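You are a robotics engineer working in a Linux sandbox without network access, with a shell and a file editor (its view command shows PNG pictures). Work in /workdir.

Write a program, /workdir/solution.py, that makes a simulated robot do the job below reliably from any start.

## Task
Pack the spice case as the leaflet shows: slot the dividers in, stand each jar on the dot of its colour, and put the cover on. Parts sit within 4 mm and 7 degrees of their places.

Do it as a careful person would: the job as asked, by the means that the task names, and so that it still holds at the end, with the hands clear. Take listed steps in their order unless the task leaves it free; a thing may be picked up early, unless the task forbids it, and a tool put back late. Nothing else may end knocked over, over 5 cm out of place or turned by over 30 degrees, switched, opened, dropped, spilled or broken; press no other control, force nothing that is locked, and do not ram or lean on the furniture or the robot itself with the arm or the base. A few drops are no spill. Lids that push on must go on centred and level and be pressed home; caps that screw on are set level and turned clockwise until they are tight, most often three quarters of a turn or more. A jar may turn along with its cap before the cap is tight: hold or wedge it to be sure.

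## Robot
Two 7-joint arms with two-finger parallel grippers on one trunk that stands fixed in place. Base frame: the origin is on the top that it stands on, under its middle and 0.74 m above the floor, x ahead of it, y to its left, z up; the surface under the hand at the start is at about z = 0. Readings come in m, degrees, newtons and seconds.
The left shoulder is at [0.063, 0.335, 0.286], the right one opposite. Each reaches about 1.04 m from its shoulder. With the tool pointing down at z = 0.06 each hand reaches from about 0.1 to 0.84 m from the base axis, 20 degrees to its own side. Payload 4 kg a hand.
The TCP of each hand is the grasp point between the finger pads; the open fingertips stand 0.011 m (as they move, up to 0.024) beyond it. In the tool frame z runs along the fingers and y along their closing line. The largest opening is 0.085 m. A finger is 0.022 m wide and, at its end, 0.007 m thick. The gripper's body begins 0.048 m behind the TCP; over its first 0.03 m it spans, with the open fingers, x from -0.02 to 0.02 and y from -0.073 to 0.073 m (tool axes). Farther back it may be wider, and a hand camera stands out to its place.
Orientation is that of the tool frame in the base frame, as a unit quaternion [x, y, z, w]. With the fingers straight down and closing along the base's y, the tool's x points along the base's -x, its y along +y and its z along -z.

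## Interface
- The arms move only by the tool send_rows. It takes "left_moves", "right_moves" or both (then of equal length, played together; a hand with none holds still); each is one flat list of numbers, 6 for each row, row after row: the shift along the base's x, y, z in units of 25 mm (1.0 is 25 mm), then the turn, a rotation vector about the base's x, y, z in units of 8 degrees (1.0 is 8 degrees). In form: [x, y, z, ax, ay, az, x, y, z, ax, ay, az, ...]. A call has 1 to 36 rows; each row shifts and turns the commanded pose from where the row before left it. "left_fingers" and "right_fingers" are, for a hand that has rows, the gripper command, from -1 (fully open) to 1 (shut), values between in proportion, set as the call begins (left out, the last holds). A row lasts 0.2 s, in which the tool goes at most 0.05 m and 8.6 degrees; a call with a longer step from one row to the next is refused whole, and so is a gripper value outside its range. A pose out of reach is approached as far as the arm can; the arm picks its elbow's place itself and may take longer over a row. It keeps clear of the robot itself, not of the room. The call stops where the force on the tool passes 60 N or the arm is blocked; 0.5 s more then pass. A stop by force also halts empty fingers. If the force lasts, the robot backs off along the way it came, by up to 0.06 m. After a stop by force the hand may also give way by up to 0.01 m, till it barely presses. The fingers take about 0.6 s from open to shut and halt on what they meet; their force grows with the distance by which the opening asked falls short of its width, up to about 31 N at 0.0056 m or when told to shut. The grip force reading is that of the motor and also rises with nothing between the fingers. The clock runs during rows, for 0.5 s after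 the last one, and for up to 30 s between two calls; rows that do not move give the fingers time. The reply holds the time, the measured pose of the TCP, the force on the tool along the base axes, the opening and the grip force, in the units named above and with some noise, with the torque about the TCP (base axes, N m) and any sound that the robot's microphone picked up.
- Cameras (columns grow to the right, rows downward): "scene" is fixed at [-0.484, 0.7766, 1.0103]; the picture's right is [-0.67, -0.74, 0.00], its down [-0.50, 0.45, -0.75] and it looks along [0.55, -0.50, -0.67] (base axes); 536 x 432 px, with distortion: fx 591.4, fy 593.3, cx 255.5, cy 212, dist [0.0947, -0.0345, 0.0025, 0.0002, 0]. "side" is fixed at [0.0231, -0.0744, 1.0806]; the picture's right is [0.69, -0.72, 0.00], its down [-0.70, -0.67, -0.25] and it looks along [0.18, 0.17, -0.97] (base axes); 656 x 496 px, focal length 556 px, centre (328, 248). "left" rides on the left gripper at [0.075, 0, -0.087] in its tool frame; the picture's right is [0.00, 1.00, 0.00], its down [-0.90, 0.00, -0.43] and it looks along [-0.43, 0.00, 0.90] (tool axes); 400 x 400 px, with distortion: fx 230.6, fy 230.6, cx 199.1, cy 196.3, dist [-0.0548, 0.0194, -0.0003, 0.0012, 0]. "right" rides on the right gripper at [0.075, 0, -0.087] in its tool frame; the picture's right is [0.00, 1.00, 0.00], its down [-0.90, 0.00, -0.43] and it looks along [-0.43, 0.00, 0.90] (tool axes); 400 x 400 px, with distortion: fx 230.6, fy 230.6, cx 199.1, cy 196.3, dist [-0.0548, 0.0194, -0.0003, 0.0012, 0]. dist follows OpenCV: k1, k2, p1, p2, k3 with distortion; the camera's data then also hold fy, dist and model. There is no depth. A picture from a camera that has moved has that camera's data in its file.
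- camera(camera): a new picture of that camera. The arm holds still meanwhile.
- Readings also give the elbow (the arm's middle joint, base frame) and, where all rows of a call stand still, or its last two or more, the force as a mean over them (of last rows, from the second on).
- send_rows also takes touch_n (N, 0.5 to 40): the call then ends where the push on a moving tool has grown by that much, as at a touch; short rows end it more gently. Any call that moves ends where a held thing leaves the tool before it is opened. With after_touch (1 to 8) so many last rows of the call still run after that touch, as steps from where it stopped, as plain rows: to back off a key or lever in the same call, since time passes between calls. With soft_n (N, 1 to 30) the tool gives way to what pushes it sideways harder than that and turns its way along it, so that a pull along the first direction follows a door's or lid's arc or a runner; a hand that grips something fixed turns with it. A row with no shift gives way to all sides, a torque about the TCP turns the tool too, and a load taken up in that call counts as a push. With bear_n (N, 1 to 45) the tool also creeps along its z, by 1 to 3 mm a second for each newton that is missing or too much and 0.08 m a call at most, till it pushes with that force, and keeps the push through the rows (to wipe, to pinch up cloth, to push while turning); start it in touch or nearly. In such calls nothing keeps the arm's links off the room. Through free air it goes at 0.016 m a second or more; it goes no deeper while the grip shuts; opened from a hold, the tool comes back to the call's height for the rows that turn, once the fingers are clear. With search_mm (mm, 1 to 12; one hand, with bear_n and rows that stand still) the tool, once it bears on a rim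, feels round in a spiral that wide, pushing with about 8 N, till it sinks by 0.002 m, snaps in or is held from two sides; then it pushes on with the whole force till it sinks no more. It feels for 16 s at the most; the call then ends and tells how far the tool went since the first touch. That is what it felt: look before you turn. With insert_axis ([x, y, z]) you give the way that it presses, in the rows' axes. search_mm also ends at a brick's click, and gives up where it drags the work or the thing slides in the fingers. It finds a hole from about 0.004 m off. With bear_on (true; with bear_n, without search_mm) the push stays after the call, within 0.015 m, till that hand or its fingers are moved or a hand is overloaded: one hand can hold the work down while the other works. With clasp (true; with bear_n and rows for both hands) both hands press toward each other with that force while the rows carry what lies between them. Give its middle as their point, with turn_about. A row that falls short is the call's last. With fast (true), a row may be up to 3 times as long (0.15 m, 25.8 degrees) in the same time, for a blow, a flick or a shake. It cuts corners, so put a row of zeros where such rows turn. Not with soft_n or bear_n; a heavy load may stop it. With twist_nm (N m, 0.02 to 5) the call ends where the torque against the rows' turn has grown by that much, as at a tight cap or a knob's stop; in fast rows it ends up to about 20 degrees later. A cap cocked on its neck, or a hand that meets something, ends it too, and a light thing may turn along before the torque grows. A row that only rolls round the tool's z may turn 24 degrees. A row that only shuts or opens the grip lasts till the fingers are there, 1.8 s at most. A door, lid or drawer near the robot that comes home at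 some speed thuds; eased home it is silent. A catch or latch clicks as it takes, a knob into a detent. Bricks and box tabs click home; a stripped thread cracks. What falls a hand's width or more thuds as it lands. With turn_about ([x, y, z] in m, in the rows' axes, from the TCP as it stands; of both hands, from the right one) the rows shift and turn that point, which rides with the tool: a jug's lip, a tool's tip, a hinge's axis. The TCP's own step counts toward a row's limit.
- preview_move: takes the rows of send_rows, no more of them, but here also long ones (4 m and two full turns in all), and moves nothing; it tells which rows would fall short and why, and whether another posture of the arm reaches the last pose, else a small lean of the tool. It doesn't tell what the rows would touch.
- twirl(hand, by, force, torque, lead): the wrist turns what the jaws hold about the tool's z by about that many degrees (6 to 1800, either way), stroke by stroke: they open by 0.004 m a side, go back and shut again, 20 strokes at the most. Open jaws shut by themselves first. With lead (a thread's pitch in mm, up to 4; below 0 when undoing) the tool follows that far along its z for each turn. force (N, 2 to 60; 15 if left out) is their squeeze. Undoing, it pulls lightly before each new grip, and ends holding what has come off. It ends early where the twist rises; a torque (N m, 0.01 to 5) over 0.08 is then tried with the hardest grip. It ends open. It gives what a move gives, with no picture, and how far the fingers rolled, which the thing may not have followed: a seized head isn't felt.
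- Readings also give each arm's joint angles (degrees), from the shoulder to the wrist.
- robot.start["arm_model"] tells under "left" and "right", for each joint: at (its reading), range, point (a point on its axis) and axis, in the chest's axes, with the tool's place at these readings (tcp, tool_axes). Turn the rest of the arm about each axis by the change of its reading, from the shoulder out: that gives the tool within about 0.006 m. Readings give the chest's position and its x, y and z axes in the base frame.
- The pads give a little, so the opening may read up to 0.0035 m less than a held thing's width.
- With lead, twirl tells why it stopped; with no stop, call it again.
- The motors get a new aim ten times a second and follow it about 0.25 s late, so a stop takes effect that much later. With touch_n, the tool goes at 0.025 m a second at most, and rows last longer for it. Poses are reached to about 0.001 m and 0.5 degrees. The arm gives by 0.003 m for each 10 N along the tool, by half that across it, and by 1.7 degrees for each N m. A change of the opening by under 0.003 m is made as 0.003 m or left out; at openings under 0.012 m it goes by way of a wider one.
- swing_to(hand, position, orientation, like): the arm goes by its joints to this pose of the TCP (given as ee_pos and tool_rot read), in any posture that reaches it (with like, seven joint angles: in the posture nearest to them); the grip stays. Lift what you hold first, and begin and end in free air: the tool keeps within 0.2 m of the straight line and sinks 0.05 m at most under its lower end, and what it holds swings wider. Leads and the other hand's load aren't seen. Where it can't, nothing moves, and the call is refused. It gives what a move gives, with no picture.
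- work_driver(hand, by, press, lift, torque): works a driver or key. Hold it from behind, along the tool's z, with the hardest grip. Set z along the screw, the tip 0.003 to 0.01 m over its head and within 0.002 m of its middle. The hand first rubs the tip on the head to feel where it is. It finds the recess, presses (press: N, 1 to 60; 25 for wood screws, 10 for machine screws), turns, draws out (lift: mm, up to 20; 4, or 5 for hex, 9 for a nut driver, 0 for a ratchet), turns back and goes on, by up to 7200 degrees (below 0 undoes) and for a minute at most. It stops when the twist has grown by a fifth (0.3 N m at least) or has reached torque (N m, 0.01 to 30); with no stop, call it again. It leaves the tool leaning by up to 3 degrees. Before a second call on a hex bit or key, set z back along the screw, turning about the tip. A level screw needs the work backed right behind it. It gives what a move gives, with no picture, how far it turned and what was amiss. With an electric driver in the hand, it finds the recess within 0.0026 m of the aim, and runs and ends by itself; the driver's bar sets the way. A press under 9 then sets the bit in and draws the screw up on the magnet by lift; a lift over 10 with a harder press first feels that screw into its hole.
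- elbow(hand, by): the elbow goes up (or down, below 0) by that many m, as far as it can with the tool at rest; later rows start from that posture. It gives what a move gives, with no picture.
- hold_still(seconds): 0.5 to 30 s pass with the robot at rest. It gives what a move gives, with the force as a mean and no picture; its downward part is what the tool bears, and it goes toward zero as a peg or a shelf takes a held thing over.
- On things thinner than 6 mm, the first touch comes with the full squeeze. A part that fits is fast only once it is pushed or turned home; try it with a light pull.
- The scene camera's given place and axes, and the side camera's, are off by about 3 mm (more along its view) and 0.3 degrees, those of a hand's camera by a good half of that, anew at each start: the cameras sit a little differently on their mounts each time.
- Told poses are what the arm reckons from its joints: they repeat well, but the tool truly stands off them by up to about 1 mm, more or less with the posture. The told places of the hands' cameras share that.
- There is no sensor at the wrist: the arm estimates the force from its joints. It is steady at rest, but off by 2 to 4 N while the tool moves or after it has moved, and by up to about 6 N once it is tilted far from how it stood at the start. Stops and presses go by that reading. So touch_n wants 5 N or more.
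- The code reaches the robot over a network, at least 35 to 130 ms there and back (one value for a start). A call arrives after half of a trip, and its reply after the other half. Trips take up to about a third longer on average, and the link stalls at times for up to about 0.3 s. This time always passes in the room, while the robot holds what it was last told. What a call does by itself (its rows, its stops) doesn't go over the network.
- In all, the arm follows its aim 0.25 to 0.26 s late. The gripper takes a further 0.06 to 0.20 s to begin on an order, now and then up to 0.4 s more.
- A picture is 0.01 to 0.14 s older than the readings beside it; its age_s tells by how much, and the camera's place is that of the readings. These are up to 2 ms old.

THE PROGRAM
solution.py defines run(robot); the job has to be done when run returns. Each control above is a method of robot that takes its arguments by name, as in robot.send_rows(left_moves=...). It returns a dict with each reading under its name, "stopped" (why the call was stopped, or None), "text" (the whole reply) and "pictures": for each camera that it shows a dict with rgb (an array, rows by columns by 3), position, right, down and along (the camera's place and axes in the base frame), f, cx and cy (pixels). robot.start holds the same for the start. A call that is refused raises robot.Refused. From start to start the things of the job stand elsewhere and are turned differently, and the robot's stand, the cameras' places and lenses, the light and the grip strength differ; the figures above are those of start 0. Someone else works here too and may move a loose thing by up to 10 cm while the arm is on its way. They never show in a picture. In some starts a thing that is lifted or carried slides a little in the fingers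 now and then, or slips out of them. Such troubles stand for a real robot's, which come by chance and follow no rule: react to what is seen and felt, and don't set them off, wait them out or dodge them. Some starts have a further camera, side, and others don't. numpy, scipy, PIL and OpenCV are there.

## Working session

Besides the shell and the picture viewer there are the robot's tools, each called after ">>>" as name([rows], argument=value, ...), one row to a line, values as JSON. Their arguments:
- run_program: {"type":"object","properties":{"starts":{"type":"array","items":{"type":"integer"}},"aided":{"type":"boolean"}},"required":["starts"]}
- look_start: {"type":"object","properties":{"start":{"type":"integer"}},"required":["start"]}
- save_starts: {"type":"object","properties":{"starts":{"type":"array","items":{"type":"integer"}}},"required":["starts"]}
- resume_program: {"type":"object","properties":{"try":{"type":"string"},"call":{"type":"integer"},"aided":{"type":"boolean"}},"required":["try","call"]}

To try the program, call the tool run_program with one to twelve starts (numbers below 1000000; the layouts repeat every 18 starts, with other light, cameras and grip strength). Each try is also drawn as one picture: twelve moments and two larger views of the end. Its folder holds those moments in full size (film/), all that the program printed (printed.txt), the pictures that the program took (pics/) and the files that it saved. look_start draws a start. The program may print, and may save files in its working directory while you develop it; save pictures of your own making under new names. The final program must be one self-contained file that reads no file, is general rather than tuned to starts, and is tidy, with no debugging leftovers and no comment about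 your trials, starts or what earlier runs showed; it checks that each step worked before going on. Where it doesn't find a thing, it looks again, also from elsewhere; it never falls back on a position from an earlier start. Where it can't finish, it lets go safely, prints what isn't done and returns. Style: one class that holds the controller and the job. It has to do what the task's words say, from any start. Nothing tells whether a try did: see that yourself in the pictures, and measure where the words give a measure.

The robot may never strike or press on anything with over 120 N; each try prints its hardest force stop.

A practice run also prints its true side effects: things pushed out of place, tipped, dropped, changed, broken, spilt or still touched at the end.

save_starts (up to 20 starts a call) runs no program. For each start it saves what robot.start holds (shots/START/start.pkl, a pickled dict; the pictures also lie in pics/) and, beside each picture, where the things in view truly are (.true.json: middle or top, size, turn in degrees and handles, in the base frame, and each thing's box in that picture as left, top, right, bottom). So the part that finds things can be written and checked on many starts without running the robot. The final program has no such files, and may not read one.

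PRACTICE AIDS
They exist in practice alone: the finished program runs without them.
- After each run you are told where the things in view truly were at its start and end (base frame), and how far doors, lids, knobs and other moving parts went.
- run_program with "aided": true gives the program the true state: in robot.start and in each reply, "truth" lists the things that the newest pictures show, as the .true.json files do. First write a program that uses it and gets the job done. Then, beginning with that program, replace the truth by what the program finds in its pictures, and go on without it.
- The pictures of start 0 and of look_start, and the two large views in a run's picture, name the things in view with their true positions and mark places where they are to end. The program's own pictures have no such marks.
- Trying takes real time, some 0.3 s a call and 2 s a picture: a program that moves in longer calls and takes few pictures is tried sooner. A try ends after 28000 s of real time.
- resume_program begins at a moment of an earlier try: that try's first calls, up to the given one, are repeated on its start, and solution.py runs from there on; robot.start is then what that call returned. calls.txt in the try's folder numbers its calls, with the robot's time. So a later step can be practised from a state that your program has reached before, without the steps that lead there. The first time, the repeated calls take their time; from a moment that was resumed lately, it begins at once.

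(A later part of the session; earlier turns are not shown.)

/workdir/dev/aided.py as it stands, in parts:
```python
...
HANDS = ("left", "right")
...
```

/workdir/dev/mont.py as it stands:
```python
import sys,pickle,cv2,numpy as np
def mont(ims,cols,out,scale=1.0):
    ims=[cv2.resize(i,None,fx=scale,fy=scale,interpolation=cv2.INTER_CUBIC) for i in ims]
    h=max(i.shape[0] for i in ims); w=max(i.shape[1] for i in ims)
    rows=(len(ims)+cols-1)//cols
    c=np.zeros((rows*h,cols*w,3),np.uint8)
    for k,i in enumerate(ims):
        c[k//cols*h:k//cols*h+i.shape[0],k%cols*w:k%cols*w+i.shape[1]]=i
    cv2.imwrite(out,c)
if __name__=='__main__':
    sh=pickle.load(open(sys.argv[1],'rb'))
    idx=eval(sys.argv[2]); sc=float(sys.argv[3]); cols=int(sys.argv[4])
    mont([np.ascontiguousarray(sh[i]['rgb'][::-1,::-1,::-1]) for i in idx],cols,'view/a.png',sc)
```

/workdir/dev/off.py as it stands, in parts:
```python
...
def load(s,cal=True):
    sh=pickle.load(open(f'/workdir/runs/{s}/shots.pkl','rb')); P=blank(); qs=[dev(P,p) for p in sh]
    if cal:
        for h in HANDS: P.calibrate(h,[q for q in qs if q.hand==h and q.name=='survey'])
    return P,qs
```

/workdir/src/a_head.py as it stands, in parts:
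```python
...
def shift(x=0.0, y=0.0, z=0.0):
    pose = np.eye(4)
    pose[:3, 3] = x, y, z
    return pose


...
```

View /workdir/view/a.png

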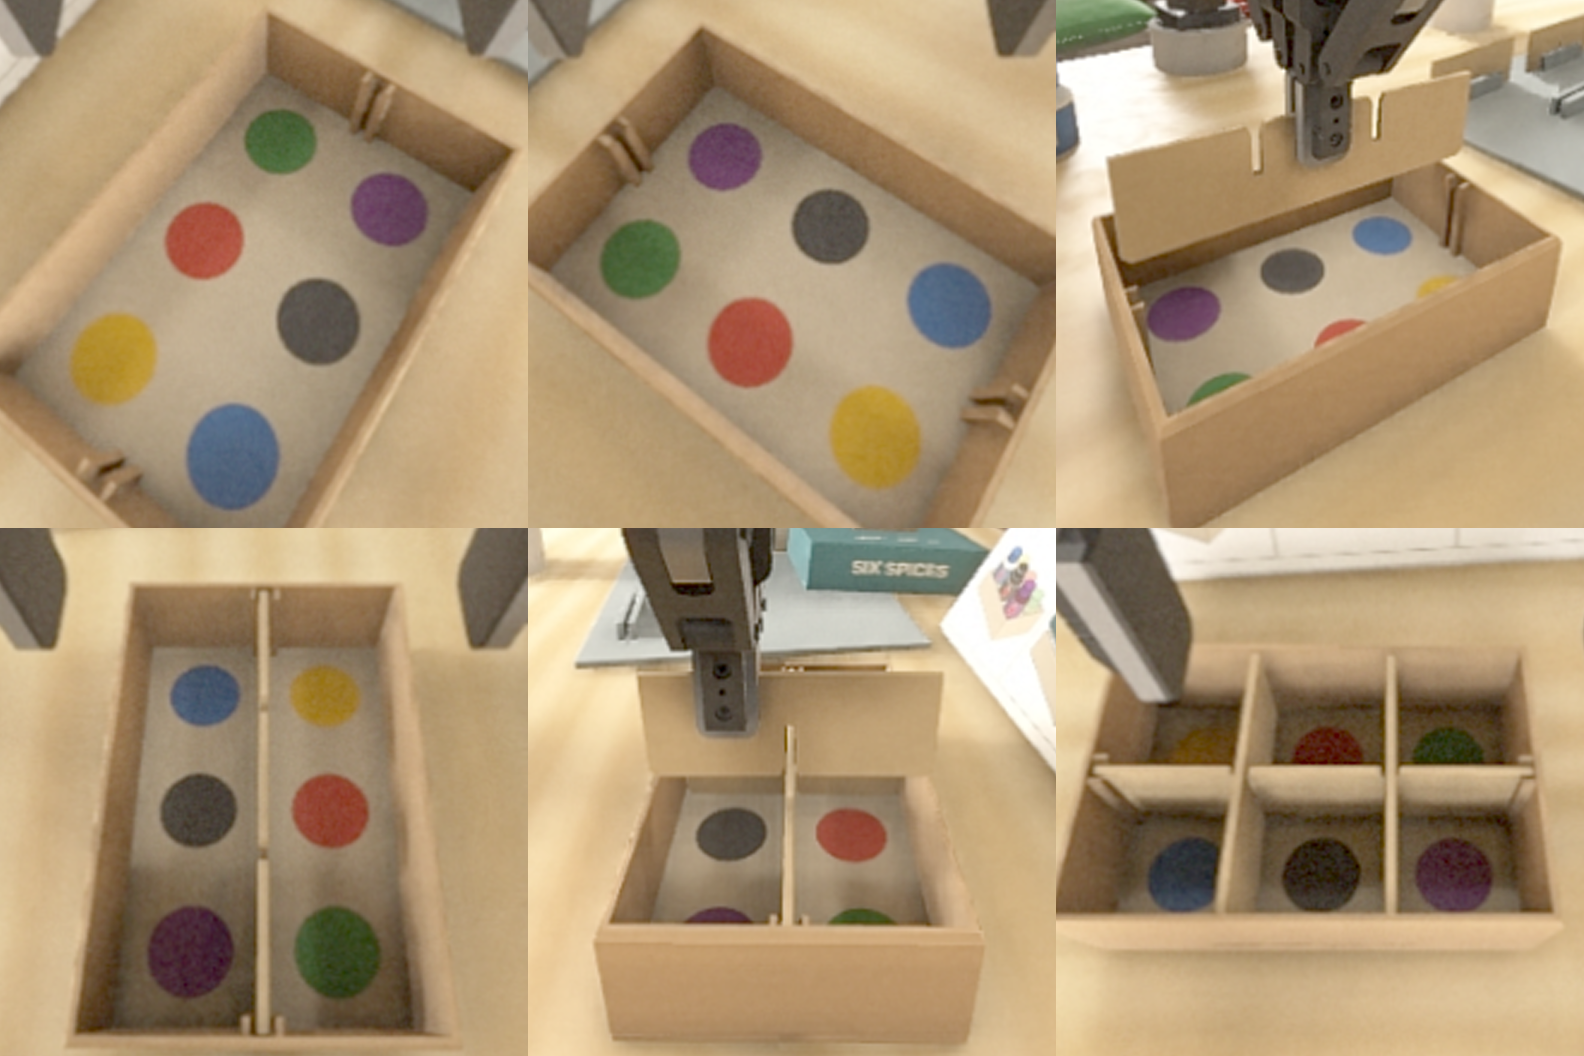

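```bash
cd /workdir; head -12 runs/007_start19/printed.txt; head -5 runs/007_start20/printed.txt; python - <<'EOF'
import pickle
s=pickle.load(open('/workdir/shots/1/start.pkl','rb'))
print([k for k in s]); m=s['arm_model']
for h in ('left','right'):
    print(h,m[h]['range'],m[h]['at'],m[h]['point'][1])
EOF
grep -n "STOP\|lost\|MOVED" runs/007_start*/printed.txt | head -30
```

```text
left [-21.0, 2.1, -4.1, 105.8, 0.1, 72.2, -43.0] 15.7
right [-25.7, 2.3, -9.2, 105.7, 0.4, 72.2, -43.8] 22.7
survey 70.59251761436462 73.5
long divider left cost 0.63 gaps 0.021 0.026 lean [-0.  0.  0.] roll 113.0 116.0 t 73.5
   pick err (array([-0.6,  0.3,  0. ]), array([ 0.32, -0.  ,  0.19])) [14.3, 26.0, -11.4, 138.2, 18.0, 17.1, -131.1]
   in hand grip [-0.5 -0.2 24.5] tilt 0 yaw -91.0 w 0.0033 t 82.1
   in hand hover [-0.  -0.6 24.7] tilt 0 yaw -119.0 w 0.0026 t 87.0
   observer 0.0 0.06082446007822102
   in hand observed [-0.7 -0.8 24.3] tilt 0 yaw -119.0 w 0.0026 t 91.3
   near err (array([-0.1, -0. ,  0. ]), array([-0.19,  0.04,  0.07])) [38.0, 41.2, -26.8, 92.8, 22.8, 51.4, -134.7]
   in hand near [-0.4 -0.1 24.5] tilt 0 yaw -119.0 w 0.0026 t 93.1
   case now [([0.347, -0.073, 0.025], -119.0)]
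left [-17.5, 2.0, -0.6, 105.9, 0.1, 72.2, -43.1] 14.4
right [-2.7, 1.6, 14.7, 106.4, -0.4, 72.0, -42.7] 21.2
survey 63.61701226234436 72.7
long divider left cost 2.83 gaps 0.005 0.027 lean [12. -0.  0.] roll -62.0 16.0 t 72.7
   pick err (array([ 0.1, -0.5, -0.2]), array([ 0.01, -0.2 , -0.24])) [14.2, 27.2, -17.3, 140.2, 44.7, 26.6, 18.6]
['stopped', 'text', 'clock', 'left_ee_pos', 'left_tool_rot', 'left_force', 'left_torque', 'left_grip_width', 'left_finger_force', 'left_joint angles', 'left_elbow', 'right_ee_pos', 'right_tool_rot', 'right_force', 'right_torque', 'right_grip_width', 'right_finger_force', 'right_joint angles', 'right_elbow', 'chest position', 'chest axes', 'pictures', 'arm_model']
left [[-175.0, 175.0], [-126.0, 126.0], [-175.0, 175.0], [2.0, 145.0], [-175.0, 175.0], [-117.0, 117.0], [-175.0, 175.0]] [25.27, 39.54, -17.63, 52.1, 11.12, 89.69, 140.92] [0.0623, 0.3349, 0.0]
right [[-175.0, 175.0], [-126.0, 126.0], [-175.0, 175.0], [2.0, 145.0], [-175.0, 175.0], [-117.0, 117.0], [-175.0, 175.0]] [-46.56, 25.47, 25.51, 83.53, -11.16, 73.45, -106.95] [0.0561, -0.3337, 0.0]
runs/007_start19/printed.txt:37:   STOP stopped in row 17 (left hand): the force on the tool changed by as much as was asked (hand on the other arm); the commanded pose now lies on the row's line, as far along as the tool got [-1.4, 2.5, 1.7]
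runs/007_start19/printed.txt:74:   MOVED pepper [ 0.345 -0.467  0.009] [ 0.438 -0.469  0.009] -20.0 0 clock 268.8
runs/007_start19/printed.txt:77:   MOVED pepper [ 0.324 -0.059  0.084] [ 0.438 -0.469  0.009] -20.0 0 clock 275.3
runs/007_start19/printed.txt:83:   MOVED pepper [ 0.324 -0.059  0.004] [ 0.438 -0.469  0.009] -20.0 0 clock 286.3
runs/007_start19/printed.txt:104:   STOP stopped in row 10 (left hand): the force on the tool changed by as much as was asked; the commanded pose now lies on the row's line, as far along as the tool got [0.1, 3.0, 1.7]
runs/007_start20/printed.txt:37:   STOP stopped in row 14 (left hand): the force on the tool changed by as much as was asked; the commanded pose now lies on the row's line, as far along as the tool got [1.4, 0.2, 1.0]
runs/007_start20/printed.txt:96:   MOVED cover [ 0.353 -0.023  0.081] [ 0.351 -0.024  0.073] -32.0 0 clock 328.7
runs/007_start20/printed.txt:102:   STOP stopped in row 9 (left hand): the force on the tool changed by as much as was asked; the commanded pose now lies on the row's line, as far along as the tool got [1.0, 2.0, 1.7]
runs/007_start22/printed.txt:100:   STOP stopped in row 10 (left hand): the force on the tool changed by as much as was asked; the commanded pose now lies on the row's line, as far along as the tool got [-0.1, 0.4, -0.2]
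runs/007_start24/printed.txt:13:   STOP stopped in row 18 (left hand): the force on the tool changed by as much as was asked; the commanded pose now lies on the row's line, as far along as the tool got [0.1, 0.3, 1.3]
runs/007_start24/printed.txt:63:   STOP stopped in row 18 (right hand): the force on the tool changed by as much as was asked; the commanded pose now lies on the row's line, as far along as the tool got [0.8, -0.8, 0.7]
runs/007_start24/printed.txt:76:   STOP stopped in row 10 (left hand): the force on the tool changed by as much as was asked; the commanded pose now lies on the row's line, as far along as the tool got [0.3, 0.0, 2.5]
runs/007_start27/printed.txt:13:   STOP stopped in row 18 (left hand): the force on the tool changed by as much as was asked; the commanded pose now lies on the row's line, as far along as the tool got [-1.1, -0.2, 2.2]
runs/007_start27/printed.txt:26:   STOP stopped in row 18 (left hand): the force on the tool changed by as much as was asked; the commanded pose now lies on the row's line, as far along as the tool got [-0.1, -1.1, 2.8]
runs/007_start27/printed.txt:39:   STOP stopped in row 18 (left hand): the force on the tool changed by as much as was asked; the commanded pose now lies on the row's line, as far along as the tool got [-2.5, -0.5, 0.7]
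runs/007_start27/printed.txt:70:   STOP stopped in row 17 (right hand): the force on the tool changed by as much as was asked; the commanded pose now lies on the row's line, as far along as the tool got [0.3, 1.0, 0.3]
runs/007_start28/printed.txt:13:   STOP stopped in row 18 (left hand): the force on the tool changed by as much as was asked; the commanded pose now lies on the row's line, as far along as the tool got [1.1, -0.7, 2.0]
runs/007_start28/printed.txt:20:   STOP stopped in row 12 (right hand): the held thing left the tool; the commanded pose is now the measured one [-1.0, -0.4, 0.5]
runs/007_start28/printed.txt:22:   MOVED cross divider 2 [0.234 0.248 0.009] [0.283 0.194 0.009] -99.0 0 clock 117.3
runs/007_start28/printed.txt:23:   MOVED cross divider 2 [0.283 0.194 0.009] [0.234 0.248 0.009] -94.0 0 clock 117.3
runs/007_start28/printed.txt:25:   MOVED cross divider 2 [0.234 0.248 0.009] [0.283 0.194 0.009] -99.0 0 clock 132.5
runs/007_start28/printed.txt:26:   MOVED cross divider 2 [0.283 0.194 0.009] [0.234 0.248 0.009] -94.0 0 clock 132.5
runs/007_start28/printed.txt:28:   MOVED cross divider 2 [0.234 0.248 0.009] [0.283 0.194 0.009] -99.0 0 clock 137.0
runs/007_start28/printed.txt:29:   MOVED cross divider 2 [0.283 0.194 0.009] [0.234 0.248 0.009] -94.0 0 clock 137.0
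runs/007_start28/printed.txt:32:   MOVED cross divider 2 [0.269 0.001 0.064] [0.283 0.194 0.009] -99.0 0 clock 143.0
runs/007_start28/printed.txt:33:   MOVED cross divider 2 [0.283 0.194 0.009] [0.269 0.001 0.064] -105.0 0 clock 143.0
runs/007_start28/printed.txt:41:   MOVED cross divider 2 [0.269 0.001 0.004] [0.283 0.194 0.009] -99.0 0 clock 157.3
runs/007_start28/printed.txt:42:   MOVED cross divider 2 [0.283 0.194 0.009] [0.27  0.002 0.004] -105.0 0 clock 157.3
runs/007_start28/printed.txt:45:   MOVED cross divider 2 [0.27  0.002 0.004] [0.283 0.194 0.009] -99.0 0 clock 164.4
runs/007_start28/printed.txt:46:   MOVED cross divider 2 [0.283 0.194 0.009] [0.27  0.002 0.004] -105.0 0 clock 164.4
```

```bash
cd /workdir; sed -n 28,40p runs/007_start19/printed.txt; ls runs/007_start19 runs/007_start19/film; cd dev; python - <<'EOF'
from off import *
P,qs=load('007_start19',False)
for q in qs:
    if q.name.startswith('observe'):
        st=q.raw['state']; print(q.name,{k:st[k] for k in st if 'ee_pos' in k or 'elbow' in k or 'joint' in k})
        for h in HANDS:
            T=shift(*st[h+'_ee_pos']); T[:3,:3]=Rotation.from_quat(st[h+'_tool_rot']).as_matrix(); print('  ',h,'x',T[:3,0],'z',T[:3,2])
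EOF
```

```text
cross divider 2 left cost 0.81 gaps 0.032 0.010 lean [ 0. -0.  0.] roll -42.0 28.0 t 145.4
   pick err (array([ 0.6, -0.4,  0.5]), array([-0.33, -0.32,  0.35])) [26.2, 28.0, -28.5, 139.3, 41.2, 19.9, -0.4]
   in hand grip [-22.6   0.6  24.3] tilt 0 yaw -91.0 w 0.0026 t 156.4
   in hand hover [-22.3  -0.7  24.8] tilt 0 yaw -29.0 w 0.0026 t 161.3
   observer 0.0 0.08270422537265125
   in hand observed [-22.1  -0.4  25. ] tilt 0 yaw -29.0 w 0.0026 t 165.5
   near err (array([0.5, 0.8, 0. ]), array([-0.02, -0.06,  0.16])) [43.5, 43.6, -21.9, 85.9, 19.1, 54.0, -42.6]
   in hand near [-22.9  -0.6  24.2] tilt 0 yaw -29.0 w 0.0026 t 167.3
   case now [([0.348, -0.073, 0.025], -119.0)]
   STOP stopped in row 17 (left hand): the force on the tool changed by as much as was asked (hand on the other arm); the commanded pose now lies on the row's line, as far along as the tool got [-1.4, 2.5, 1.7]
   put err (array([ 1.5,  0.2, 12.6]), array([-0.77,  0.25,  0.05])) [-1.4, 2.5, 1.7]
   in hand put [-22.7  -0.6  24.8] tilt 0 yaw -29.0 w 0.0026 t 171.2
   result [-0.2  2.1  0. ] 0
runs/007_start19:
calls.txt
film
film.png
pics
printed.txt
shots.pkl
solution.py

runs/007_start19/film:
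00_0s.png
01_28s.png
02_46s.png
03_73s.png
04_92s.png
05_115s.png
06_139s.png
07_171s.png
08_202s.png
09_252s.png
10_297s.png
11_346s.png
observe long divider {'left_ee_pos': [0.3469, -0.0718, 0.1103], 'left_joint angles': [37.6, 40.3, -27.4, 92.4, 22.4, 52.7, -134.4], 'left_elbow': [0.278, 0.1698, 0.6082], 'right_ee_pos': [0.4181, -0.1301, 0.1914], 'right_joint angles': [-16.3, 48.8, -43.4, 84.5, -5.5, 79.5, -58.9], 'right_elbow': [0.3589, -0.4252, 0.566], "right joints allow a turn about the tool's z of": [140.0, -300.0]}
   left x [0.48 0.88 0.  ] z [ 0.  0. -1.]
   right x [ 0.57 -0.46 -0.68] z [-0.53  0.42 -0.73]
observe cross divider 1 {'left_ee_pos': [0.3924, 0.0071, 0.1919], 'left_joint angles': [2.4, 35.6, -23.0, 100.4, -35.4, 57.6, -60.7], 'left_elbow': [0.303, 0.3261, 0.6291], 'right_ee_pos': [0.3436, -0.0385, 0.1096], 'right_joint angles': [25.1, 32.2, -29.3, 109.5, 22.0, 44.2, -95.5], 'right_elbow': [0.263, -0.242, 0.6441], "left joints allow a turn about the tool's z of": [330.0, -130.0]}
   left x [ 0.36  0.64 -0.68] z [-0.33 -0.59 -0.73]
   right x [ 0.87 -0.48  0.  ] z [-0. -0. -1.]
observe cross divider 2 {'left_ee_pos': [0.354, -0.108, 0.1101], 'left_joint angles': [42.9, 42.9, -22.6, 85.3, 18.6, 55.2, -41.6], 'left_elbow': [0.2718, 0.141, 0.596], 'right_ee_pos': [0.3343, -0.1638, 0.1909], 'right_joint angles': [-20.4, 14.3, -11.8, 138.3, -61.1, 47.7, -39.2], 'right_elbow': [0.1539, -0.371, 0.694], "right joints allow a turn about the tool's z of": [140.0, -360.0]}
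   left x [ 0.87 -0.48  0.  ] z [ 0. -0. -1.]
   right x [-0.11 -0.72 -0.68] z [ 0.1   0.68 -0.73]
observe cover {'left_ee_pos': [0.3513, -0.073, 0.1606], 'left_joint angles': [31.8, 39.0, -37.5, 87.8, 25.8, 62.1, 43.4], 'left_elbow': [0.2861, 0.198, 0.615], 'right_ee_pos': [0.4208, -0.1299, 0.1904], 'right_joint angles': [1.1, 41.9, -10.6, 84.8, -24.4, 84.7, -40.6], 'right_elbow': [0.3401, -0.3299, 0.6], "right joints allow a turn about the tool's z of": [160.0, -300.0]}
   left x [-0.48 -0.88 -0.  ] z [ 0.  0. -1.]
   right x [ 0.57 -0.46 -0.68] z [-0.53  0.43 -0.73]
```

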